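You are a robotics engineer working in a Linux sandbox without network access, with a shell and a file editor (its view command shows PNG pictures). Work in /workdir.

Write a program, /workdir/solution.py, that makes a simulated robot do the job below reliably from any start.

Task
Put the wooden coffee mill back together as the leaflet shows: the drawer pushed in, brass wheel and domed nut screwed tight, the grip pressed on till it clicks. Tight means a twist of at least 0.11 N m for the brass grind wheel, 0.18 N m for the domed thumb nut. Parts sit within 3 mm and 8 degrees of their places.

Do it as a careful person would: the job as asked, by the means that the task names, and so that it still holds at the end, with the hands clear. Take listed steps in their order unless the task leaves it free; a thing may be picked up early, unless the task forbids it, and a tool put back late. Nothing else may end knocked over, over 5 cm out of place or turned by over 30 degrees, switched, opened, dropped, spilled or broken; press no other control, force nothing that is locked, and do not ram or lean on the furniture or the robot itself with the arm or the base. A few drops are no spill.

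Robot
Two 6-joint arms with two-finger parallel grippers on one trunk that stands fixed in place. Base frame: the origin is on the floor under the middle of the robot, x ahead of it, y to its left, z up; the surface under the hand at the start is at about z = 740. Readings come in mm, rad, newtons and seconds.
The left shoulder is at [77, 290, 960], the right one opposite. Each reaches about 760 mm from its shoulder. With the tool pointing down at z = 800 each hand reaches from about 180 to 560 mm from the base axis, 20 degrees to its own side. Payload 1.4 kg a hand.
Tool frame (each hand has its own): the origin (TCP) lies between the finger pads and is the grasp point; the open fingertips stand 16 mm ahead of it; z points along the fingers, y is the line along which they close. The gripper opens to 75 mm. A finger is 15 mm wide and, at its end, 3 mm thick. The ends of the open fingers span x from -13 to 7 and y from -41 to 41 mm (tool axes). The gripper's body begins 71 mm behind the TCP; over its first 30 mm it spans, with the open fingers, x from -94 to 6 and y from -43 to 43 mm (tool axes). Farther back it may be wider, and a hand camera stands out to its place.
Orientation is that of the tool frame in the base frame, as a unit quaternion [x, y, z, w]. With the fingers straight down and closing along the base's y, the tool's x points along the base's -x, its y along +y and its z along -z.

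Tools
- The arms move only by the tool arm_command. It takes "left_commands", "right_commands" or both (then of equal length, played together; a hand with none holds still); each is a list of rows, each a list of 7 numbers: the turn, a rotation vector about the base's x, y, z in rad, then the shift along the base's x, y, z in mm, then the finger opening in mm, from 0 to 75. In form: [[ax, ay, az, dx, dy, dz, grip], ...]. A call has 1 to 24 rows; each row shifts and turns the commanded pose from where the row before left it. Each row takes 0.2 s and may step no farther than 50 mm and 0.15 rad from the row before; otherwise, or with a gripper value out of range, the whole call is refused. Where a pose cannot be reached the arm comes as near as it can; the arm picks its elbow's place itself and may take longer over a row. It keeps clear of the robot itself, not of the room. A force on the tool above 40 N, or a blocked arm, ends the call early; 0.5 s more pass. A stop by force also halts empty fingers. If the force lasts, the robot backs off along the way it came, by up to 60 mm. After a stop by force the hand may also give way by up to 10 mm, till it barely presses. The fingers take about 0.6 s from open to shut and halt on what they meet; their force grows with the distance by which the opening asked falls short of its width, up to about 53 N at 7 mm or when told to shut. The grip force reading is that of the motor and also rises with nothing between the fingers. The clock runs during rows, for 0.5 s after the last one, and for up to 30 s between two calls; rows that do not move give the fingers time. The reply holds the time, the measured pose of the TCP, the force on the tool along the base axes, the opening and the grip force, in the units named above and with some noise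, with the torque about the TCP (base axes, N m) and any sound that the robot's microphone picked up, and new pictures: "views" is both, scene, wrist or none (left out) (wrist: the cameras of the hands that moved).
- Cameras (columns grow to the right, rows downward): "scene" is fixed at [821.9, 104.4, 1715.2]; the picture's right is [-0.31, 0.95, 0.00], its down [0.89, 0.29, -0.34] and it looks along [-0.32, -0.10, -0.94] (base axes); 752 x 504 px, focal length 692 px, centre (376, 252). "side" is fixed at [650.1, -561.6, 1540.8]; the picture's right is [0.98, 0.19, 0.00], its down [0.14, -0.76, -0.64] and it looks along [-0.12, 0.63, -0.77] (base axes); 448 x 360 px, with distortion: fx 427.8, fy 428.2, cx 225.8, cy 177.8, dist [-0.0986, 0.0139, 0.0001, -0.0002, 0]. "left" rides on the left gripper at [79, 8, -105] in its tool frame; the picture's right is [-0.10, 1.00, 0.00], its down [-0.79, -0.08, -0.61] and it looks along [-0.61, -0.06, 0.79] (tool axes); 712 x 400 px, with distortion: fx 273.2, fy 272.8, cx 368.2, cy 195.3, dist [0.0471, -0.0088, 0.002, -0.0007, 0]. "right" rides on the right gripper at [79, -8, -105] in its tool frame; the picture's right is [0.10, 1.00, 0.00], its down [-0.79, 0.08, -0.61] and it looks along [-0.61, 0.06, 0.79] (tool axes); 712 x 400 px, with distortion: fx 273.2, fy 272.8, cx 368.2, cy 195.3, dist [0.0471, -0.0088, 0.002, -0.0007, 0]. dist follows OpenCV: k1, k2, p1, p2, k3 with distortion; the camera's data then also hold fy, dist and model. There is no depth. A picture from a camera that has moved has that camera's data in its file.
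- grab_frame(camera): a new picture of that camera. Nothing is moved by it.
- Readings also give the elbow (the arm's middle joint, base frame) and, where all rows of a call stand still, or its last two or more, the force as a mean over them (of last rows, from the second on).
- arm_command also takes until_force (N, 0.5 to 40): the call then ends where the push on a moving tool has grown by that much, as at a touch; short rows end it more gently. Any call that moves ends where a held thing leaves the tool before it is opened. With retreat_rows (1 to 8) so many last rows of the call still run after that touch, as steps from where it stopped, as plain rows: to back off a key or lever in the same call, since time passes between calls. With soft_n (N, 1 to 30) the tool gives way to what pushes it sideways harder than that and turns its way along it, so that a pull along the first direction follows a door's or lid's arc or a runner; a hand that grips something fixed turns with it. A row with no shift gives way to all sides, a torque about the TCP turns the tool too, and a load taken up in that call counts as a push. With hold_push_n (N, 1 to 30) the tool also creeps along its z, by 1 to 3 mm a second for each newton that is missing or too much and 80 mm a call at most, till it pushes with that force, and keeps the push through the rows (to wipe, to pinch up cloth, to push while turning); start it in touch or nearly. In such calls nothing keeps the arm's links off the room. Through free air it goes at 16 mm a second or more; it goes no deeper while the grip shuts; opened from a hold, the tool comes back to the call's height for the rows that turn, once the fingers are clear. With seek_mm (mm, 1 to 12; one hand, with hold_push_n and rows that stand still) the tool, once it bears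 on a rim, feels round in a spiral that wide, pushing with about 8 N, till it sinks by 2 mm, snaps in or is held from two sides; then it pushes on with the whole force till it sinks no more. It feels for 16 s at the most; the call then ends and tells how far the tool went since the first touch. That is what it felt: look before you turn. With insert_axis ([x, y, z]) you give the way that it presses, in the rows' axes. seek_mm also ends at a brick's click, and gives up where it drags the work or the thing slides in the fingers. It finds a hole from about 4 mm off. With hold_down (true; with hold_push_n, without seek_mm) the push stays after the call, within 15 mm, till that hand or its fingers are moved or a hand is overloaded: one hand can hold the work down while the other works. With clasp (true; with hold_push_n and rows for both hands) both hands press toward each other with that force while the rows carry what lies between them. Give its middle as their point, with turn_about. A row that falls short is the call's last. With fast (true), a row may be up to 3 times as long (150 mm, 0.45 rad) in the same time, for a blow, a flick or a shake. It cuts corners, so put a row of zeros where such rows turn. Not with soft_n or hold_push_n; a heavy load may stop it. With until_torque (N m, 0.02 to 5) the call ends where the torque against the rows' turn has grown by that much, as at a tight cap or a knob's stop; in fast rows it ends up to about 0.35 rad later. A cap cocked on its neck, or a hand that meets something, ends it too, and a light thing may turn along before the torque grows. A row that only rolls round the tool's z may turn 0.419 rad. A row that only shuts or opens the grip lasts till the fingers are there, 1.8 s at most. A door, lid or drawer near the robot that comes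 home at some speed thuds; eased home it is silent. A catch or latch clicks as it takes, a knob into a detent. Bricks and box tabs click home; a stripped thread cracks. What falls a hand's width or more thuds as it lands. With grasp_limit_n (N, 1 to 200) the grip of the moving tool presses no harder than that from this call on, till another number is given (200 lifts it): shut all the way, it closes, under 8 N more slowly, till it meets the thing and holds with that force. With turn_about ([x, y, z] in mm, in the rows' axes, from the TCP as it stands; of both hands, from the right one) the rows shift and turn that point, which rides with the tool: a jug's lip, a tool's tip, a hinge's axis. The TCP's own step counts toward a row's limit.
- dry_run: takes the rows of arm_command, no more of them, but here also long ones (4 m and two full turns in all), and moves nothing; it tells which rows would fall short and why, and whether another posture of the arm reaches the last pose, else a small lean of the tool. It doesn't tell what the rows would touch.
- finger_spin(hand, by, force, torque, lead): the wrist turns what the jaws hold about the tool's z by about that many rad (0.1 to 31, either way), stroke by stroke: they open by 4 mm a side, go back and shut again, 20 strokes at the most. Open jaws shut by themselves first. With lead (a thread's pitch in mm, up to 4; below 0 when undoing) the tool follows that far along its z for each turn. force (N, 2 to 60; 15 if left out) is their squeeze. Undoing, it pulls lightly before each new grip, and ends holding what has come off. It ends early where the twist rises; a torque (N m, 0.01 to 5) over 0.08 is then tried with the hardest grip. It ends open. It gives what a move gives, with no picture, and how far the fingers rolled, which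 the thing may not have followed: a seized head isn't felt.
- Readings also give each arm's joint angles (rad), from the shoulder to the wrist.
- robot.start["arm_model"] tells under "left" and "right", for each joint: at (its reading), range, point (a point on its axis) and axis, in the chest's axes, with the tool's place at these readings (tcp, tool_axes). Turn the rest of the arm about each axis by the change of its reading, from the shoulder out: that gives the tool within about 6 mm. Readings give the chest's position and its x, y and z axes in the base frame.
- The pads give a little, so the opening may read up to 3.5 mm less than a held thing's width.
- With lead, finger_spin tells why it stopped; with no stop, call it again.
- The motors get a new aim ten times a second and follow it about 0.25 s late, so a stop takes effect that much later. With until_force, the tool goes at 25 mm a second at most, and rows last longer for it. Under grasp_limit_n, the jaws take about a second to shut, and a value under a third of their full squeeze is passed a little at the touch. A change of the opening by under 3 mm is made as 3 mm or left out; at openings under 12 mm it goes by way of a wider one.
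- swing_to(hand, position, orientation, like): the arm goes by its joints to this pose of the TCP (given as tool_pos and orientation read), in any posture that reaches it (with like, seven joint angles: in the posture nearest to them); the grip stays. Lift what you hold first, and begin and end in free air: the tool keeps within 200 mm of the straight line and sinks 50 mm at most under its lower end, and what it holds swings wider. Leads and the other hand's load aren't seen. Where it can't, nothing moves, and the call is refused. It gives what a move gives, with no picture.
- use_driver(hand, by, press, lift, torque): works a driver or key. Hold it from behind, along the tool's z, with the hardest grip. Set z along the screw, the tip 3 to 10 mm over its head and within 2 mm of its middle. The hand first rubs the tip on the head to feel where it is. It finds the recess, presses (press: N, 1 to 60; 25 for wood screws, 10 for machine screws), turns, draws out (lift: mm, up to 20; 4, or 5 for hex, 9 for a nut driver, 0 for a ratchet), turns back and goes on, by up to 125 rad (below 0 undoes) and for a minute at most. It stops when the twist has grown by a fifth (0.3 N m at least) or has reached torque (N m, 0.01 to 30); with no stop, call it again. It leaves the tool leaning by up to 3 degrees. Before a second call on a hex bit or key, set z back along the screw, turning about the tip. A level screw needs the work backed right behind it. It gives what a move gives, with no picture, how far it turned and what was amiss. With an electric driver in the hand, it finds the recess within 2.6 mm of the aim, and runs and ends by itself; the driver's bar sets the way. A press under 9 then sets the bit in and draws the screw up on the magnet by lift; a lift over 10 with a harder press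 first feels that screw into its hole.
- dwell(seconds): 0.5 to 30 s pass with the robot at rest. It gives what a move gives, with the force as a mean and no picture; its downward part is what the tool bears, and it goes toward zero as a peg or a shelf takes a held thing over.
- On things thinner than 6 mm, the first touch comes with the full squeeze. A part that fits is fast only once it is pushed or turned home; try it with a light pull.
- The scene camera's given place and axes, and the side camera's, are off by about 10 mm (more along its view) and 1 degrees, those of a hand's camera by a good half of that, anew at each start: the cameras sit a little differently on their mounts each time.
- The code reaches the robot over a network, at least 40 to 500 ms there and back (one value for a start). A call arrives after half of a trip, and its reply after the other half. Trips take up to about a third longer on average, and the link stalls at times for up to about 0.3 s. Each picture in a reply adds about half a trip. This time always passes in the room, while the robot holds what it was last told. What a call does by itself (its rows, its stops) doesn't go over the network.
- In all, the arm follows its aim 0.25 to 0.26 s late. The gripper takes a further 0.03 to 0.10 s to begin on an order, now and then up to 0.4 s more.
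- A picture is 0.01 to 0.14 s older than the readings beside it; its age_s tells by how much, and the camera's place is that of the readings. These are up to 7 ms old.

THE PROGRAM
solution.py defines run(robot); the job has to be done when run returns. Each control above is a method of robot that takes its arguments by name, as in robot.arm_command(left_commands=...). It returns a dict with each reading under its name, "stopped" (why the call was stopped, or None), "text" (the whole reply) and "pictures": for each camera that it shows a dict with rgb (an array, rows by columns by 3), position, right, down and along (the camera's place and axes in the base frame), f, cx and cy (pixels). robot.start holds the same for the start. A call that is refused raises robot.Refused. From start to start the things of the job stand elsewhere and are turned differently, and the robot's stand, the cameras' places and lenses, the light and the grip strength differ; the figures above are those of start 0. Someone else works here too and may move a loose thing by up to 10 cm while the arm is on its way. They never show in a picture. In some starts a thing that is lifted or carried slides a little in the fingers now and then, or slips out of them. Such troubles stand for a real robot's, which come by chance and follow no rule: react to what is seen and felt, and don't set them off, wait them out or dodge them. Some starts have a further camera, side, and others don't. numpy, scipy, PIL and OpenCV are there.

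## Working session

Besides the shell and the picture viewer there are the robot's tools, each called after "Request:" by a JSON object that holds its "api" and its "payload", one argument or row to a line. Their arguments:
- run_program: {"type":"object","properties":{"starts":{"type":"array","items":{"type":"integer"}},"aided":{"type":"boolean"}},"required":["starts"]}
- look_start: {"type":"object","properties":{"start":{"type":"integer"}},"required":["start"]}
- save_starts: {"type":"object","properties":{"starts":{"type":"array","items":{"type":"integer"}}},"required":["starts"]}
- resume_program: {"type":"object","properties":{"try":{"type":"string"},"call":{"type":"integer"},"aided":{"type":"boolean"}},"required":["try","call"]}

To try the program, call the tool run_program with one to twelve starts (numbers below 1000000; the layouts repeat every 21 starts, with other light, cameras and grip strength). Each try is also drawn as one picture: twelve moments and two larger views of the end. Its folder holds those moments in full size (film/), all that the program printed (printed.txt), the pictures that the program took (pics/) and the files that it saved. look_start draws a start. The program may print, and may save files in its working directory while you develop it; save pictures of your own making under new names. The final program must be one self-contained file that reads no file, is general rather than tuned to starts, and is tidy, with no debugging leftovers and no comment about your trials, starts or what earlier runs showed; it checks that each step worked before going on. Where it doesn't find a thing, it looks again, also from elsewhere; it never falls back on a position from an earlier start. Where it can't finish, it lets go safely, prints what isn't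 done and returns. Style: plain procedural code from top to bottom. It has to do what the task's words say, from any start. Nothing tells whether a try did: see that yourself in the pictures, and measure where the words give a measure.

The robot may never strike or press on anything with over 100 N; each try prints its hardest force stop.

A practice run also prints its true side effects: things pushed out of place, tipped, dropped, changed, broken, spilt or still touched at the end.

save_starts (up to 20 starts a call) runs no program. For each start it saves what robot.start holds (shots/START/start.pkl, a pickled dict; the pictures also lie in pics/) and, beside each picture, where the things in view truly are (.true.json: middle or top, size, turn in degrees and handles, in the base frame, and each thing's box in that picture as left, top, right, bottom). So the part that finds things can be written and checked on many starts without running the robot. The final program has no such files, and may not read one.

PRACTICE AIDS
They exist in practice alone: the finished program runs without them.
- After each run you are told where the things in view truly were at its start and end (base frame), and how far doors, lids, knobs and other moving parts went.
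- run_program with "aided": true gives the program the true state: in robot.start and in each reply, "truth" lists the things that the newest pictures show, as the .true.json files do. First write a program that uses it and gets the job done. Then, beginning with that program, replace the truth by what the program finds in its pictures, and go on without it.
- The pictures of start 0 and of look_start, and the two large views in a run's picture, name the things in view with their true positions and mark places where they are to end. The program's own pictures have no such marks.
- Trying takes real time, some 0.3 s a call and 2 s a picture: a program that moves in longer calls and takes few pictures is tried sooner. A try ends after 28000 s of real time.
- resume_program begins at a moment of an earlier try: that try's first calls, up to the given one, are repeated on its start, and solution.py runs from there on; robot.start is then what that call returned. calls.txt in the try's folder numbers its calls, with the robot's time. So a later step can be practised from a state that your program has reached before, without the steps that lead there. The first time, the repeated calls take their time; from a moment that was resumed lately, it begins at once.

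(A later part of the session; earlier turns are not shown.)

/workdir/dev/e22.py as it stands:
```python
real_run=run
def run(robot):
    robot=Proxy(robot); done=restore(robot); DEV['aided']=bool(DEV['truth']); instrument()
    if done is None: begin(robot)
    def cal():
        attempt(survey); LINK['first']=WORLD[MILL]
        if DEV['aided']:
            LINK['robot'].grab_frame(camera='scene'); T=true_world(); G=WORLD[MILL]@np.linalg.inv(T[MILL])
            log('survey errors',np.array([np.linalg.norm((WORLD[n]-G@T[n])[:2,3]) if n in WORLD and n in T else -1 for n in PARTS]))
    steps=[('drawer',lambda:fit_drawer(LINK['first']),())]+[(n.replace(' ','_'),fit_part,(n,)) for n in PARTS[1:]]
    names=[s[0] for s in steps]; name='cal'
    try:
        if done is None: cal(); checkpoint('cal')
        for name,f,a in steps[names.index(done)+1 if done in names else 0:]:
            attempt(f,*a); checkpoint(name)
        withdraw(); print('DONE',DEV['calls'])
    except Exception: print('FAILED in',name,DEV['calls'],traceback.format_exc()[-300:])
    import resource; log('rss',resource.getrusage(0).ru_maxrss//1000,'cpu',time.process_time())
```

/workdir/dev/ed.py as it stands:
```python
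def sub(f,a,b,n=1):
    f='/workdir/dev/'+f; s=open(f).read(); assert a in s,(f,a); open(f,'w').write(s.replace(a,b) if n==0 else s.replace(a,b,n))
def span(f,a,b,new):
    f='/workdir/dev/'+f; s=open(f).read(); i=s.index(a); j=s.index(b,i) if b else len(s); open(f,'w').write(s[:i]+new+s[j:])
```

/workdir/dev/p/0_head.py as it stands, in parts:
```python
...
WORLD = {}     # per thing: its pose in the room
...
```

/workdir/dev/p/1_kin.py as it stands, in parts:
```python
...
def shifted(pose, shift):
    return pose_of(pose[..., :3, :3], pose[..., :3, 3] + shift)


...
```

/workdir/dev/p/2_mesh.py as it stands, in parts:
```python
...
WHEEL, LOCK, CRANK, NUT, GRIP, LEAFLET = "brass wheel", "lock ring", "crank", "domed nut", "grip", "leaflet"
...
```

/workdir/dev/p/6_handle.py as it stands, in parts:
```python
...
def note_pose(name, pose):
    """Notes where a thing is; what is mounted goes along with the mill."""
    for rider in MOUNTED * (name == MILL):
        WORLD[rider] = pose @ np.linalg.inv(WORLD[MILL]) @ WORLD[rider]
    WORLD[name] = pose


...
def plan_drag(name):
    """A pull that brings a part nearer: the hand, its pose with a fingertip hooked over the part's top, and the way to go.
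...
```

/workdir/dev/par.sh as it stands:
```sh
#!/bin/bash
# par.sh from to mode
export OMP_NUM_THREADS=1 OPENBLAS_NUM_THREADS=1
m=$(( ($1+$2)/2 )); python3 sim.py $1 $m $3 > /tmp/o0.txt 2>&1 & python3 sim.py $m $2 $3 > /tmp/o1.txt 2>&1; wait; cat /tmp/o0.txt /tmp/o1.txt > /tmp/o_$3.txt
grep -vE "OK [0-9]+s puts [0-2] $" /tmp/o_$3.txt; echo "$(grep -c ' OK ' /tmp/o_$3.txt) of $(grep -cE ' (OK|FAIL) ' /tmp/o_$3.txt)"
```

```bash
cd /workdir/dev; cat p/9_act.py p/A_job.py
```

```text
# ---------------------------------------------------------------- taking and putting down

def refit(views, spreads, reaches=REACHES, least=LEAST_SHARE):
    """Updates the poses of some things from pictures, if enough of each outline is found; returns whether it was."""
    poses, quality, _ = fit(views, {name: WORLD[name] for name in spreads}, spreads, reaches)
    if min(share for share, _ in quality.values()) < least:
        return False
    for name, pose in poses.items():
        note_pose(name, pose)
    return True


def confirm(views, name):
    """Makes sure by pictures that a thing rests on the table, within a finger's width of where it should."""
    known = resting(name, WORLD[name])
    turns = np.zeros(1) if spins_freely(name, known) else np.arange(-21, 22, 3) * DEGREE
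    searched, _ = best_place(views, name, swung(known, apply(known, middle_of(name)), turns), grid(10.5, 1.5))
    (stayed, (stayed_share, _)), (moved, (moved_share, _)) = (
        [result[name] for result in fit(views, {name: pose}, {name: NEARBY}, REACHES)[:2]] for pose in (known, searched))
    pose, share = (moved, moved_share) if moved_share > stayed_share + 0.12 else (stayed, stayed_share)
    if share < (LEAST_SHARE if name == MILL else FAIR_SHARE if name == DRAWER or lean_of(known) > 0.3 else GOOD_SHARE):
        if name != MILL:
            forget(name)
        raise Trouble(f"the {name} is not where it was")
    note_seen(views, name, pose)


def look_at(hand, name):
    """Confirms a part below the hand, from higher up if something hides it."""
    views = [look(hand)]
    if len(seen_edges(views[0], name, WORLD[name], WORLD)) < 0.6 * len(seen_edges(views[0], name, WORLD[name], {})):
        low = tool_now(hand)
        glide(hand, shifted(low, 50 * UP), rest=2)
        views.append(look(hand))
        glide(hand, low)
    confirm(views, name)


def shut_on(hand, name, width):
    send(hand, [], 0, rest=2, grasp_limit_n=200)
    if not max(width - 6, 3) < gap_of(hand) < width + 2 + 35 * abs(tool_now(hand)[2, 1]):
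        raise Trouble(f"the fingers have missed the {name}")


def take(hand, name, tool, width, back=UP):
    """Picks a part off the table, after a close look at it; the hand comes to it from some way back."""
    hold, planned = np.linalg.inv(tool) @ WORLD[name], link_joints(hand, tool)
    travel(hand, shifted(tool, 40 * back), opening=width + 14, rest=2)
    look_at(hand, name)
    tool = WORLD[name] @ np.linalg.inv(hold)
    links = link_joints(hand, tool)
    if range_left(hand, links) > -0.04 and clearance(hand, links[None], hand_balls(width + 14), solids_but(name)) > -3.5:
        glide(hand, shifted(tool, 4 * back), 10)
        glide(hand, tool, 3)
        settle(hand, tool, 1.0, 1.0, 4)
    if np.linalg.norm(step_between(tool_now(hand), tool)[:3]) > 5:
        ARM[hand]["failed"] = planned
        raise Trouble(f"the fingers do not get to the {name} that way")
    shut_on(hand, name, width)
    ARM[hand].update(load=(name, np.linalg.inv(tool_now(hand)) @ WORLD[name]), held=min(gap_of(hand), width),
                     origin=WORLD[name], back=back @ tool[:3, :3])
    glide(hand, shifted(tool, 40 * UP), 12)


def let_go(hand, away):
    """Opens the fingers and draws them away from what they held."""
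    ARM[hand]["load"] = None
    send(hand, [], max(gap_of(hand), ARM[hand]["held"]) + 12)
    glide(hand, shifted(tool_now(hand), away), 14)


def put_down(hand, pose):
    """Puts the held part on the table; the fingers leave it the way they came."""
    name = ARM[hand]["load"][0]
    travel(hand, tool_for(hand, shifted(pose, 40 * UP)), 20)
    glide(hand, tool_for(hand, shifted(pose, 7 * UP)), 8)
    glide(hand, tool_for(hand, shifted(pose, -1.5 * UP)), 3)
    let_go(hand, 40 * tool_now(hand)[:3, :3] @ ARM[hand]["back"])
    look_at(hand, name)


def is_handy(name, *but):
    """Whether a part stands so that it can be taken in the usual way and, once the drawer is in, be set on."""
    return can_take(name, *but) and (DRAWER not in MOUNTED or grasp_for_seat(name)[0] > 0)


def drag(name, hand, tool, way):
    """Draws a part over the table with a fingertip that rests lightly on it."""
    hold, weight = np.linalg.inv(tool) @ WORLD[name], np.r_[-1.2 * UP, 0, 0, 0]
    travel(hand, shifted(tool, 30 * UP), opening=0, rest=2, grasp_limit_n=10)
    look_at(hand, name)
    tool = WORLD[name] @ np.linalg.inv(hold)
    glide(hand, shifted(tool, 9 * UP), 8)
    settle(hand, shifted(tool, 8 * UP), 1.5, 2.0, 2)
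    glide(hand, tool, 3, push=weight)
    follow(hand, between(tool, shifted(tool, way)), 4, push=weight)
    note_pose(name, shifted(WORLD[name], way))
    glide(hand, shifted(tool, way + 30 * UP), 8, rest=2)
    look_at(hand, name)
    park(hand)


def clear_round(name):
    """Moves the nearest other part away from one that no hand can take."""
    middle = apply(WORLD[name], middle_of(name))
    gaps = {other: distance_to(solids_of(other, WORLD[other]), middle) for other in loose_things() if other != name}
    near = [other for other in sorted(gaps, key=gaps.get) if gaps[other] < 140 and is_handy(other)]
    if not near:
        raise Trouble(f"no hand can take the {name} as it lies")
    move_aside(near[0], np.r_[middle, 150][None])


def stand_up(name, *but):
    """Brings a part that has fallen over, or lies out of reach, to stand at a handy place; some things may still be in the way."""
    for _ in range(7):
        if is_handy(name, *but):
            return
        move = plan_regrasp(name) or plan_fetch(name)
        if move:
            hand, tool, width, pose = move
            take(hand, name, tool, width, -tool[:3, 2])
            put_down(hand, pose)
            park(hand)
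        elif pull := plan_drag(name):
            drag(name, *pull)
        else:
            clear_round(name)
    raise Trouble(f"the {name} does not come to stand")


def move_aside(name, needed):
    stand_up(name)
    hand, tool, pose = free_spot(name, needed)
    take(hand, name, tool, WIDTH[name])
    put_down(hand, pose)
    park(hand)


def mill_is_at(goal):
    move = step_between(WORLD[MILL], goal)
    return np.hypot(*move[:2]) < 6 and abs(move[5]) < 3 * DEGREE


def shift_mill(goal):
    """Takes the mill by its collar and slides it to a new pose, so gently that the drawer is not shaken out."""
    choices, flat, solids = [], PITCHES > 46 * DEGREE, solids_but(MILL, *MOUNTED)
    tools = np.array([grasp_pose(MILL, pose, HEADINGS[flat], PITCHES[flat]) for pose in (WORLD[MILL], goal)])
    for hand in SIDE:
        room = np.min([room_for(hand, shifted(tools, lift * UP), hand_balls(72), solids, False) for lift in (0, 30)], axis=(0, 1))
        bends = (link_joints(hand, tools)[..., 4:] ** 2).sum((0, 2))
        merit = np.minimum(room, 25) - 8 * bends + 75 * tools[0, :, 2, 0] - 1000 * (room < 3)
        choices.append((merit.max(), hand, tools[0, merit.argmax()]))
    merit, hand, tool = max(choices, key=lambda choice: choice[0])
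    if merit < -500:
        raise Trouble("no hand can slide the mill")
    hold = np.linalg.inv(tool) @ WORLD[MILL]
    travel(hand, shifted(tool, 25 * UP - 45 * level(heading_of(tool))), opening=75, rest=2)
    confirm([look(hand)], MILL)
    tool = WORLD[MILL] @ np.linalg.inv(hold)
    glide(hand, shifted(tool, 12 * UP))
    glide(hand, tool, 3)
    settle(hand, tool, 1.0, 0.8, 4)
    shut_on(hand, MILL, WIDTH[MILL])
    for _ in range(3):
        hold = np.linalg.inv(tool_now(hand)) @ WORLD[MILL]
        if mill_is_at(goal) or room_for(hand, goal @ np.linalg.inv(hold), hand_balls(72), solids) < 3:
            break
        move = step_between(WORLD[MILL], goal) * [1, 1, 0, 0, 0, 55]
        drag = move / np.linalg.norm(move) * [5, 5, 0, 0, 0, 0.33]
        follow(hand, between(tool_now(hand), goal @ np.linalg.inv(hold)), 1.5, push=drag + np.r_[4 * UP, 0, 0, 0])
        glide(hand, tool_now(hand), rest=2)
        note_pose(MILL, tool_now(hand) @ hold)
        confirm([look(hand)], MILL)
    glide(hand, shifted(tool_now(hand), 12 * UP), 5, opening=75)
    glide(hand, shifted(tool_now(hand), 18 * UP - 45 * level(heading_of(tool_now(hand)))), rest=2)
    confirm([look(hand)], MILL)
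    park(hand)


# ---------------------------------------------------------------- the drawer

def drawn_out():
    return (np.linalg.inv(WORLD[DRAWER]) @ drawer_pose(WORLD[MILL], 0))[1, 3]


def inspect_drawer():
    """Finds from the side and from above where the mill is, and the drawer in the fingers; returns whether it did."""
    views = [look("right"), {**look("scene"), "slack": SCENE_SLACK / 6}]
    if not refit(views, {MILL: NEARBY, DRAWER: IN_HAND}):
        return False
    ARM["right"]["load"] = DRAWER, np.linalg.inv(tool_now("right")) @ WORLD[DRAWER]
    return True


def insert_drawer():
    """Takes the drawer with the right hand, rests its back on the mill's foot and slides it half way in."""
    pitches = PITCHES[:, 0]
    tools = np.array([grasp_pose(DRAWER, drawer_pose(WORLD[MILL], out, lift), 0, pitches) for out, lift in DRAWER_WAY])
    room = room_for("right", tools, hand_balls(WIDTH[DRAWER] + 12), solids_but(DRAWER), False).min(0)
    ease = np.minimum(ease_of("right", DRAWER, WORLD[DRAWER])[:, 0], 100 + 3 * np.minimum(room, 12) - 1000 * (room < 0))
    if ease.max() < 0:
        raise Trouble("there is no room to put the drawer in")
    take("right", DRAWER, grasp_pose(DRAWER, WORLD[DRAWER], 0, pitches[ease.argmax()]), WIDTH[DRAWER])
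    travel("right", tool_for("right", drawer_pose(WORLD[MILL], 98, 35)), 20)
    # The wrist yields so that a push swings the drawer's back outward: it finds the slot best from the near side.
    for aside in (-1, -2.5, -4, 0.5):
        glide("right", tool_for("right", drawer_pose(WORLD[MILL], 98, 12)), 6, rest=2)
        if not inspect_drawer():
            raise Trouble("the drawer and its slot are not seen")
        slot = WORLD[MILL] @ upright([aside, 0, 0])
        settle("right", tool_for("right", drawer_pose(slot, 91, 6)), 1.5, 2.0, 2)
        settle("right", tool_for("right", drawer_pose(slot, 89, 2)), 0.8, 1.2, 4)
        for out in (78, 62, 46):
            glide("right", tool_for("right", drawer_pose(slot if out > 70 else WORLD[MILL], out, 2)), 4)
            if drawn_out() > out + 7:
                break
        if inspect_drawer() and drawn_out() < 54:
            let_go("right", 32 * UP)
            MOUNTED.append(DRAWER)
            return
        glide("right", tool_for("right", drawer_pose(WORLD[MILL], 96, 3)), 6)
    raise Trouble("the drawer does not go into its slot")


def measure_drawer(view, farthest):
    """Finds in a picture how far the drawer stands out of the mill."""
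    confirm([view], MILL)
    drawer, _ = best_place([view], DRAWER, [drawer_pose(WORLD[MILL], 0)], np.arange(0, farthest, 0.5)[:, None] * -WORLD[MILL][:3, 1])
    level_spread = np.r_[2.5, 2.5, 0.1, 1e-3, 1e-3, 0.02]
    poses = fit([view], {MILL: WORLD[MILL], DRAWER: drawer}, {MILL: level_spread, DRAWER: level_spread}, (4, 3, 2, 1.5, 1.2, 1))[0]
    WORLD[DRAWER] = drawer_pose(WORLD[MILL], (np.linalg.inv(poses[DRAWER]) @ drawer_pose(poses[MILL], 0))[1, 3])


def push_drawer_home():
    """Pushes the knob with the back of a finger till the drawer is flush."""
    for beyond in (8, 13, 18):
        room, tool = knob_push(WORLD[MILL], solids_but(DRAWER))
        if room < -3:
            raise Trouble("there is no room to push the drawer home")
        outward = -WORLD[MILL][:3, 1]
        start = shifted(tool, (drawn_out() + 9) * outward)
        travel("right", shifted(start, 30 * UP), opening=0, grasp_limit_n=10)
        glide("right", start, 6)
        settle("right", start, 1.5, 2.0, 3)
        glide("right", shifted(tool, -beyond * outward), 4)
        glide("right", shifted(tool, 14 * outward), 6)
        glide("right", shifted(tool, 14 * outward + 30 * UP), 10, rest=2)
        measure_drawer(look("right"), 55)
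        if drawn_out() < FLUSH:
            return
    raise Trouble("the drawer does not go home")


# ---------------------------------------------------------------- setting parts on

def both_views(hand):
    """Pictures of both hand cameras, in the frame of this hand."""
    return [look(hand), {**look(OTHER[hand]), "slack": 3 * POSE_SLACK}]


def likeliest(views, name, starts, spread):
    """Fits a thing from where it should be and from further starts, and takes the pose that the pictures bear out best."""
    known, choices = WORLD[name], []
    for start in [known, *starts]:
        poses, quality, _ = fit(views, {name: start}, {name: spread}, (3, 2, 1.5, 1.2))
        choices.append((quality[name][0] - 0.012 * np.linalg.norm(step_between(known, poses[name])[:3]), poses[name]))
    WORLD[name] = max(choices, key=lambda choice: choice[0])[1]


def likely_holds(views, name):
    """Poses of a held part that the pictures suggest. The jaws keep it near their middle, but it may have slid along them."""
    ahead = upright(np.zeros(3), heading_of(views[0]["tool"]))
    ways = WORLD[name] @ upright(np.zeros(3), np.arange(-6, 7, 3) * DEGREE if name == CRANK else np.zeros(1))
    cells = [apply(ahead, grid(1, 1, np.arange(-9, 5, 1.5)) + [along, aside, 0])
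             for along in range(-9, 10, 3) for aside in (-1.5, 1.5)]
    return [pose for pose, _ in sorted((best_place(views, name, ways, cell) for cell in cells), key=lambda start: -start[1])[:9]]


def aligned_on_mill(views):
    """Finds the mill in the pictures of both hands; returns their views, held fast where they agree on it."""
    starts, fits = (WORLD[MILL], best_place(views[:1], MILL, [WORLD[MILL]], grid(6, 1.5))[0]), []
    for start in starts:
        poses, quality, cameras = fit(views, {MILL: start}, {MILL: NEARBY}, REACHES[:3] + REACHES)
        fits.append((quality[MILL][0], poses[MILL], cameras))
    share, pose, cameras = max(fits, key=lambda result: result[0])
    if share < LEAST_SHARE:
        raise Trouble("the mill is not where it was")
    note_pose(MILL, pose)
    return [placed_view({**view, "slack": POSE_SLACK / 10}, camera) for view, camera in zip(views, cameras)]


def inspect_hold(hand):
    """Finds, with both hand cameras, how the held part sits in the fingers and where its seat is."""
    name = ARM[hand]["load"][0]
    views, axle = aligned_on_mill(both_views(hand)), axle_for(name)
    likeliest(views, name, likely_holds(views, name), IN_HAND)
    if not refit(views, {name: IN_HAND}, (2, 1.5, 1.2), FAIR_SHARE):
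        raise Trouble(f"the {name} is not seen in the fingers")
    ARM[hand]["load"] = name, np.linalg.inv(tool_now(hand)) @ WORLD[name]
    if height_of(name) > tip_for(name):
        likeliest(views, axle, shifted(WORLD[axle], grid(2.4, 1.2)[::2]), NEARBY * [1, 1, 0.3, 1, 1, 1])


def feel_in(hand, name, turn, radius):
    """Moves a part that has caught on an edge round in a circle, with a light push."""
    tool, share = tool_for(hand, seat_pose(name, height_of(name) - 8, turn)), np.linspace(0, 1, 40)
    widths = radius * np.minimum(1, 5 * np.minimum(share, 1 - share))
    follow(hand, shifted(tool, widths[:, None] * level(3 * np.pi * share)), 2.5)


def lower(hand, name, turn):
    """Lets the held part down over the spindle or the pin, as far as it goes; returns whether it is set on."""
    tip, floor = tip_for(name), SET_ON[name]
    heights = np.r_[tip + 1.5, np.arange(tip - 6, floor, -10), floor - 2]
    for height in heights[heights < height_of(name)]:
        glide(hand, tool_for(hand, seat_pose(name, height, turn)), 4)
        for radius in (2.5, 4, 5.5):
            if height_of(name) > height + 4.5:
                feel_in(hand, name, turn, radius)
        if height_of(name) > height + 4.5 or off_axis(name) > 4.5:
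            return False
    return height_of(name) < floor + 3


def lift_off(hand, name, over):
    """Lifts the held part straight up, till it is over the tip of the spindle or the pin."""
    glide(hand, shifted(tool_now(hand), max(tip_for(name) + over - height_of(name), 1) * UP), 6)


def set_on(hand, name, turn):
    """Carries the held part to the mill and sets it on, with the other hand's camera watching."""
    tip = tip_for(name)
    travel(hand, tool_for(hand, seat_pose(name, tip + 28, turn)), 20)
    glide(hand, tool_for(hand, seat_pose(name, tip + 13, turn)), 6)
    watch(OTHER[hand], seat_pose(name, tip - 15)[:3, 3], tip - 15 - HOME[name], heading_of(tool_now(hand)))
    for _ in range(5):
        inspect_hold(hand)
        if off_axis(name) > 7:
            lift_off(hand, name, 8)
        if height_of(name) > tip + 1:
            settle(hand, tool_for(hand, seat_pose(name, tip + 7, turn)), 1.0, 2.0, 3)
        if lower(hand, name, turn):
            return
        glide(hand, shifted(tool_now(hand), 9 * UP), 4)
    raise Trouble(f"the {name} does not go on")


def rise_from(hand, name):
    """Lets go of a part on the mill, lifts the fingers over the spindle and looks how the part sits."""
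    let_go(hand, max(WORLD[MILL][2, 3] + 205 - apply(tool_now(hand), CORNER)[2], 28) * UP)
    find_seated(both_views(hand), name)


def find_seated(views, name, least=LEAST_SHARE):
    """Finds how high a part sits on the spindle or the pin, and how it is turned."""
    refit(views, {MILL: NEARBY})
    pose = seat_pose(name, HOME[name], turn_of(name))
    if name == CRANK:
        pose = best_turn(views, CRANK, pose if NUT in MOUNTED else pose @ CRANK_DROOP)
    highest = max(height_of(name), SET_ON[name]) + 4
    WORLD[name] = best_place(views, name, [pose], np.arange(-2, highest - HOME[name])[:, None] * UP)[0]
    if not refit(views, {MILL: NEARBY, name: np.r_[0.7, 0.7, 2, DEGREE, DEGREE, 3 * DEGREE]}, (4, 3, 2, 1.5, 1.2), least):
        forget(name)
        raise Trouble(f"the {name} is not seen on the mill")
    note_seen(views, name, WORLD[name])


def leave_on(hand, name, turn):
    """Lets go of a part that is set on; takes it again if it has caught on an edge or, not being round, points the wrong way."""
    MOUNTED.append(name)
    for tries_left in (2, 1, 0):
        tool = tool_now(hand)
        rise_from(hand, name)
        miss, caught = wrapped(turn - turn_of(name)) * (name not in ROUND), height_of(name) > SET_ON[name] + CAUGHT
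        if not tries_left or not caught and abs(miss) < 2.2 * DEGREE:
            return
        glide(hand, shifted(tool, 6 * UP), 10)
        glide(hand, tool, 3)
        settle(hand, tool, 2.0, 2.0, 3)
        shut_on(hand, name, WIDTH[name])
        ARM[hand]["load"] = name, np.linalg.inv(tool_now(hand)) @ WORLD[name]
        tool = swung(tool_now(hand), WORLD[SPINDLE][:3, 3], miss)
        glide(hand, tool, 3)
        settle(hand, tool, 2.0, 3.0, 2)
        if caught:
            lower(hand, name, turn_of(name))


def look_at_seat(name):
    """Looks from two sides whether a part is on the mill, and how it sits there."""
    for hand in SIDE:
        watch(hand, seat_pose(name, HOME[name] + 25)[:3, 3], 25, 45 * DEGREE * SIDE[hand])
    WORLD.setdefault(name, seat_pose(name, tip_for(name)))
    if name not in MOUNTED:
        MOUNTED.append(name)
    find_seated(both_views("right"), name, 0.5)
    for hand in SIDE:
        park(hand)


# ---------------------------------------------------------------- screwing and pressing

def stroke(name, headings, pitch):
    """Tool poses round a part on the spindle, from one heading in the room to another."""
    return grasp_pose(name, seat_pose(name, height_of(name) + 1), np.linspace(*headings, 30) - yaw_of(WORLD[MILL]), pitch)


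def widest_stroke(name):
    """The hand that best turns a part on the spindle, its pitch and the two headings between which it does."""
    seat, choices = seat_pose(name, HOME[name] + 1), []
    for hand in SIDE:
        cramped = range_left(hand, link_joints(hand, grasp_pose(name, seat, HEADINGS, PITCHES))) < 0.15
        easy = ease_of(hand, name, seat, (0, 12, 45)) - 1000 * cramped
        for steps in range(8, 22):
            span = np.min([np.roll(easy, step, axis=1) for step in range(steps + 1)], axis=0) - 100 * abs(PITCHES - 0.6) + 4 * steps
            row, column = np.unravel_index(span.argmax(), span.shape)
            first = wrapped(HEADINGS[row, column] + yaw_of(WORLD[MILL]))
            choices.append((span.max(), hand, PITCHES[row, column], first, first - steps * HEADINGS[0, 1]))
    if max(choices)[0] < 0:
        raise Trouble(f"no hand has room to turn the {name}")
    return max(choices)[1:]


def twist(hand, name):
    """Turns the gripped part slowly with the hardest grip; returns whether its twist stopped the hand."""
    shut_on(hand, name, WIDTH[name])
    aims = [swung(ARM[hand]["aim"], WORLD[SPINDLE][:3, 3], -step * DEGREE) for step in range(1, 21)]
    return "torque" in str(send(hand, aims, until_torque=TWIST[name]))


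def start_thread(hand):
    """Gives the held part its first turn on the thread, with a light push."""
    park(OTHER[hand])
    turning = np.array([swung(tool_now(hand), WORLD[SPINDLE][:3, 3], angle) for angle in np.linspace(0, -65 * DEGREE, 20)])
    follow(hand, turning, push=np.r_[-2 * UP, 0, 0, 0])
    ARM[hand]["load"] = None


def screw_down(name):
    """Runs a part down its thread with a grip that slips, and tightens it till it has stopped the hand twice in a row."""
    hand, pitch, first, last = widest_stroke(name)
    park(OTHER[hand])
    travel(hand, shifted(stroke(name, (first, last), pitch)[15], 42 * UP), opening=WIDTH[name] + 12, rest=2)
    find_seated([look(hand)], name)
    glide(hand, stroke(name, (first, last), pitch)[15], 8)
    stops = 0
    for _ in range(60):
        follow(hand, stroke(name, (heading_of(tool_now(hand)), first), pitch), opening=WIDTH[name] + 12)
        near = height_of(name) < HOME[name] + 1.5
        # Fingers that slide far round a tight part climb off it.
        end = max(first - (20 if stops else 40) * DEGREE, last + 22 * DEGREE) if near else last
        follow(hand, stroke(name, (first, end), pitch), opening=0, grasp_limit_n=9)
        if gap_of(hand) < WIDTH[name] - 6:
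            raise Trouble(f"the fingers have slid off the {name}")
        stops = stops + 1 if near and twist(hand, name) else 0
        if stops == 2:
            break
        WORLD[name] = seat_pose(name, max(height_of(name) - THREAD_PITCH[name] * (first - end) / (2 * np.pi), HOME[name]))
    rise_from(hand, name)
    if stops < 2:
        raise Trouble(f"the {name} does not get tight")
    if name == NUT:
        find_seated(both_views(hand) + [look("scene")], CRANK, 0)


def press_grip():
    """Presses on the grip with shut fingers, harder and harder, till it clicks."""
    top = WORLD[GRIP][:3, 3] * [1, 1, 0] + (WORLD[MILL][2, 3] + HOME[GRIP] + GRIP_HEIGHT + 2) * UP
    tools, choices = tool_pose(top, HEADINGS, PITCHES - 15 * DEGREE) @ upright(-CORNER), []
    for hand in SIDE:
        links, pressing = link_joints(hand, tools), aims_for(hand, tools, np.r_[-30 * UP, 0, 0, 0])
        room = room_for(hand, tools, hand_balls(0), solids_but(GRIP), False)
        left = np.minimum(range_left(hand, links), np.minimum(pressing - JOINT_LOW, JOINT_HIGH - pressing).min(-1))
        merit = np.minimum(room, 15) + 100 * np.minimum(left, 0.25) - 40 * PITCHES - 30 * links[..., 4] ** 2 - 1000 * (room < 3)
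        choices.append((merit.max(), hand, tools[np.unravel_index(merit.argmax(), merit.shape)]))
    _, hand, tool = max(choices, key=lambda choice: choice[0])
    park(OTHER[hand])
    travel(hand, shifted(tool, 25 * UP), opening=0, grasp_limit_n=10)
    glide(hand, shifted(tool, 5 * UP), 5)
    settle(hand, shifted(tool, 4 * UP), 0.8, 1.5, 3)
    glide(hand, tool, 3)
    LINK["heard"] = ""
    for force in (4, 9, 13, 16, 18, 20, 22, 24, 0):
        if not (force and clicked()):
            aims = np.linspace(unchain(hand, ARM[hand]["aim"]), aims_for(hand, tool, np.r_[-force * UP, 0, 0, 0]), 12)
            send(hand, paced(hand, aims, 6 if force else 15), rest=2)
    glide(hand, shifted(tool, 25 * UP), rest=2)
    if not clicked():
        raise Trouble("the grip does not click")
    find_seated(both_views(hand), GRIP)


def clicked():
    return "snap" in LINK["heard"] or "click" in LINK["heard"]


# ---------------------------------------------------------------- the job

def bring_mill_to(goal):
    if not mill_is_at(goal):
        shift_mill(goal)


def fit_drawer(first):
    """Makes room before the slot, puts the drawer in, pushes it home and brings the mill back near its first pose."""
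    if DRAWER not in WORLD:
        raise Trouble("the drawer is not found")
    if DRAWER not in MOUNTED:
        stand_up(DRAWER, MILL, SPINDLE)
    for limit in (2.2, 3.0):
        if DRAWER not in MOUNTED or drawn_out() > FLUSH:
            goal, needed, in_the_way = plan_drawer()
            for name in in_the_way:
                move_aside(name, needed)
            bring_mill_to(goal)
            if DRAWER not in MOUNTED:
                insert_drawer()
            push_drawer_home()
            park("right")
        bring_mill_to(plan_rest(first))
        measure_drawer(look("scene"), 5)
        if drawn_out() < limit:
            return
    raise Trouble("the drawer slides out again")


def fit_part(name):
    """Sets a part on the mill, and screws or presses it home if it is of that kind."""
    if name == GRIP and PIN not in MOUNTED:
        WORLD[PIN] = WORLD[CRANK] @ upright(THROW)
        MOUNTED.append(PIN)
    if name in MOUNTED or name not in WORLD:
        look_at_seat(name)
    else:
        stand_up(name)
        _, hand, tool, turn = grasp_for_seat(name)
        take(hand, name, tool, WIDTH[name])
        turn += CRANK_LEAD * (name == CRANK)
        set_on(hand, name, turn)
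        if name in TWIST:
            start_thread(hand)
        leave_on(hand, name, turn)
    if name in TWIST:
        screw_down(name)
    if name == GRIP:
        press_grip()
    if height_of(name) > HOME[name] + CAUGHT:
        raise Trouble(f"the {name} has not gone down to its place")


def withdraw():
    """Puts back or lets go of whatever is held, and parks both arms."""
    for hand in sorted(SIDE, key=lambda hand: bool(ARM[hand]["load"])):
        if ARM[hand]["load"] and ARM[hand]["load"][0] not in MOUNTED:
            name = ARM[hand]["load"][0]
            if name != DRAWER and off_axis(name) < 25:
                lift_off(hand, name, 20)
            put_down(hand, ARM[hand]["origin"])
        elif ARM[hand]["opening"] == 0 and gap_of(hand) > 3:
            let_go(hand, 35 * UP)
        park(hand)
    for hand in SIDE:
        anchor(hand)


def attempt(step, *args):
    """Does a step of the job, and tries it again from a fresh look if it goes wrong."""
    for left in range(7, -1, -1):
        for arm in ARM.values():
            arm["avoid"] = arm.pop("failed", np.inf)
        try:
            withdraw()
            if step is not survey:
                review()
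            return step(*args)
        except Exception as trouble:
            if not left:
                raise
            print(f"Trying again, as {trouble}.")


def run(robot):
    to_do = list(PARTS)
    try:
        begin(robot)
        attempt(survey)
        first = WORLD[MILL]
        for name in PARTS:
            if name == DRAWER:
                attempt(fit_drawer, first)
            else:
                attempt(fit_part, name)
            to_do.remove(name)
    except Exception as trouble:
        print(f"Stopped, as {trouble}. Not done: {', '.join(to_do)}.")
    for _ in range(3):
        try:
            return withdraw()
        except Exception as trouble:
            print(f"The hands are not clear yet, as {trouble}.")
```

```bash
cd /workdir/dev; python3 - <<'E'
from ed import *
sub('p/9_act.py',"        elif pull := plan_drag(name):\n","        elif name != CRANK and (pull := plan_drag(name)):\n")
sub('p/9_act.py',"    note_pose(name, shifted(WORLD[name], way))\n","    note_pose(name, shifted(WORLD[name], 0.9 * way))\n")
E
awk 'length>135' p/*.py; sed -n 1,200p sim.py | head -120; ./mk.sh p/*.py h.py e22.py; time ./par.sh 0 42 x
```

```text
# offline planner simulation: python3 sim.py first last mode
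from lay import *; load_core(globals())
import copy,traceback
CKS=[f for f in sorted(glob.glob('/workdir/runs/0[5-9]*/ck_cal.pkl'))]
def start_of(f): return int(f.split('_start')[1].split('/')[0])
BY={}
for f in CKS: BY.setdefault(start_of(f)%21,[]).append(f)
EV=[]; S={}
def ev(*a):
    EV.append(' '.join(str(x) for x in a))
    if S.get('v'): sys.stdout.write(EV[-1]+'\n'); sys.stdout.flush()
def print(*a,**k): ev('!!',*a)
def tdesc(tool): return 'hd %.0f p %.0f'%(np.degrees(heading_of(tool)),np.degrees(np.arccos(-tool[2,2])))+(' jaw %.0f'%np.degrees(np.arcsin(tool[2,1])) if abs(tool[2,1])>.1 else '')
def pdesc(n,P=None):
    P=WORLD[n] if P is None else P; m=apply(P,middle_of(n)); return '(%.0f,%.0f,%.0f%s)'%(m[0],m[1],np.degrees(yaw_of(P)),' lean %.0f'%np.degrees(lean_of(P)) if lean_of(P)>.1 else '')
def put(hand,tool):
    T=chain(hand,motor_joints(hand,link_joints(hand,tool)))[0]; ARM[hand]['aim']=T; r=LINK['reading']
    r[hand+'_tool_pos']=T[:3,3]; r[hand+'_orientation']=Rotation.from_matrix(T[:3,:3]).as_quat()
    if ARM[hand]['load']: WORLD[ARM[hand]['load'][0]]=tool_now(hand)@ARM[hand]['load'][1]
def send(hand,aims,opening=None,rest=1,**o):
    if opening is not None:
        ARM[hand]['opening']=opening; LINK['reading'][hand+'_finger_gap']=min(opening,75) if opening else S.get('width',0)
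def follow(hand,tools,pace=20,push=None,opening=None,**o):
    send(hand,[],opening); L=link_joints(hand,tools); q=motor_joints(hand,L); over=np.maximum(JOINT_LOW-q,q-JOINT_HIGH).max(0)
    if over.max()>0.005: ev('  LIMIT',sys._getframe(1).f_code.co_name,sys._getframe(2).f_code.co_name,hand,'j%d %.2f'%(over.argmax(),over.max()))
    if ARM[hand]['load'] and sys._getframe(1).f_code.co_name=='travel' and S['rng'].random()<S['slip'] and S['slips']>0:
        n=ARM[hand]['load'][0]; S['slips']-=1; put(hand,tools[S['rng'].integers(len(tools))*(S['rng'].random()<.7)]); ARM[hand]['load']=None; drop(n); forget(n); raise Trouble(f'the {n} slipped out')
    put(hand,tools[-1])
def free_of(n,P,margin=1): return distance_to(solids_but(n),apply(P,SHAPES[n]['points'][::2])).min()>margin
def drop(n):
    rng=S['rng']; m=apply(WORLD[n],middle_of(n))
    for k in range(999):
        d=downs_of(n); d=d[0] if rng.random()<.4 else d[rng.integers(len(d))]
        P=upright([*(m[:2]+rng.normal(0,10+.25*(m[2]-TABLE)+k,2)),0],yaw_of(WORLD[n])+rng.normal(0,.4 if d[2]==-1 else 9))@resting(n,upright(-middle_of(n)),d)
        if free_of(n,P): S['hidden'][n]=P; ev('  dropped',n,pdesc(n,P)); return
def settle(hand,tool,*a): put(hand,tool); return True
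def shut_on(hand,n,w): S['width']=w; send(hand,[],0); S['width']=0
def look(c): return {}
def both_views(h): return []
def jitter(n,s):
    rng=S['rng']; P=resting(n,WORLD[n]); note_pose(n,swung(shifted(P,np.r_[rng.normal(0,s,2),0]),P[:3,3],rng.normal(0,s*.7*DEGREE)))
def confirm(v,n):
    if n==S.get('victim'):
        S['victim']=None; rng=S['rng']
        for k in range(999):
            P=shifted(WORLD[n],rng.uniform(40,100)*level(rng.uniform(0,7))); m=apply(P,middle_of(n))
            if free_of(n,P,8) and np.linalg.norm(m-[77,290*np.sign(m[1]),960])<765: S['hidden'][n]=P; ev('  moved',n,pdesc(n),pdesc(n,P)); forget(n); raise Trouble('not where it was')
    jitter(n,1.2 if n!=MILL else .5)
def look_at(h,n): confirm([],n)
def review():
    WORLD[SPINDLE]=WORLD[MILL]; WORLD.update(S['hidden']); S['hidden']={}
    for n in loose_things(): note_pose(n,resting(n,WORLD[n]))
def inspect_drawer(): return True
def measure_drawer(v,f): WORLD[DRAWER]=drawer_pose(WORLD[MILL],0)
def inspect_hold(h): pass
def find_seated(v,n,*a): WORLD[n]=seat_pose(n,min(height_of(n),SET_ON[n]) if n in TWIST or n==GRIP else HOME[n],turn_of(n))
def screw_down(n): widest_stroke(n); WORLD[n]=seat_pose(n,HOME[n])
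def clicked(): return True
def anchor(h): pass
def wrap(fname,before=None,after=None):
    f=globals()[fname]
    def g(*a,**k):
        if before: before(*a,**k)
        r=f(*a,**k)
        if after: after(r,*a,**k)
        return r
    globals()[fname]=g
wrap('take',lambda h,n,t,w,*a:ev('take',n,pdesc(n),h,tdesc(t),'w',w,'by',sys._getframe(2).f_code.co_name,'elbow %.2f'%link_joints(h,t)[2],'room %.0f'%room_for(h,t,hand_balls(w+14),solids_but(n),False)))
wrap('drag',lambda n,h,t,s:ev('drag',n,pdesc(n),h,tdesc(t),'by',s[:2].round()))
wrap('put_down',lambda h,P:ev('  put',pdesc(ARM[h]['load'][0],P)))
wrap('shift_mill',lambda g:ev('shift',step_between(WORLD[MILL],g)[:2].round(),'%.0f'%np.degrees(step_between(WORLD[MILL],g)[5])))
def trial(seed,mode='',v=False,parts=None):
    rng=np.random.default_rng(seed); lay=seed%21; EV.clear(); S.update(v=v,rng=rng,hidden={},slip=0,slips=0,victim=None)
    globals()['RANDOM']=np.random.default_rng(seed)
    c=pickle.load(open(rng.choice(BY[lay]),'rb')); a=pickle.load(open(rng.choice(CKS),'rb'))
    ARM.clear(); ARM.update(a['ARM']); WORLD.clear(); WORLD.update(c['WORLD']); MOUNTED[:]=[SPINDLE]; LINK.update(reading=a['reading'],heard='')
    own=start_of(BY[lay][0]); T=true_world(kin0.truth(lay)) if lay<20 else None
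    for n in PARTS:
        if n not in WORLD: WORLD[n]=shifted(T[n],(WORLD[MILL]-T[MILL])[:3,3])
    d=(a['WORLD'][MILL][:3,3]-np.array(MILLS[a['f']]) if 0 else np.zeros(3))
    for h in SIDE: ARM[h].update(avoid=np.inf,held=0,load=None)
    if 'd' in mode: S['victim']=DRAWER
    if 'm' in mode: S['victim']=PARTS[rng.integers(1,10)]
    if 's' in mode: S.update(slip=.25,slips=3) if 'D' not in mode else S.update(slip=.8,slips=1)
    t=time.process_time(); first=WORLD[MILL]; ok=True
    try:
        for name in parts or PARTS:
            attempt(fit_drawer,first) if name==DRAWER else attempt(fit_part,name)
    except Trouble as e: ok=False; ev('FAILED',name,e)
    except Exception: ok=False; ev('CRASH',traceback.format_exc())
    return ok,time.process_time()-t
if __name__=='__main__':
    a,b=int(sys.argv[1]),int(sys.argv[2]); mode=sys.argv[3] if len(sys.argv)>3 else ''
    for seed in range(a,b):
        ok,t=trial(seed,mode,'v' in mode,[DRAWER] if 'D' in mode else None)
        tag='OK' if ok else 'FAIL'; bad=[e for e in EV if '!!' in e and 'slipped' not in e and 'not where' not in e or 'LIMIT' in e]
        sys.stdout.write('%d L%d %s %.0fs puts %d %s\n'%(seed,seed%21,tag,t,sum(' put ' in e for e in EV),' | '.join(dict.fromkeys(bad))[:230])); sys.stdout.flush()
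        open(f'/tmp/sim_{mode.replace("v","")}_{seed}.txt','w').write('\n'.join(EV)+'\n')
built
42 of 42
real	7m42.238s
user	14m32.009s
sys	0m26.131s
```

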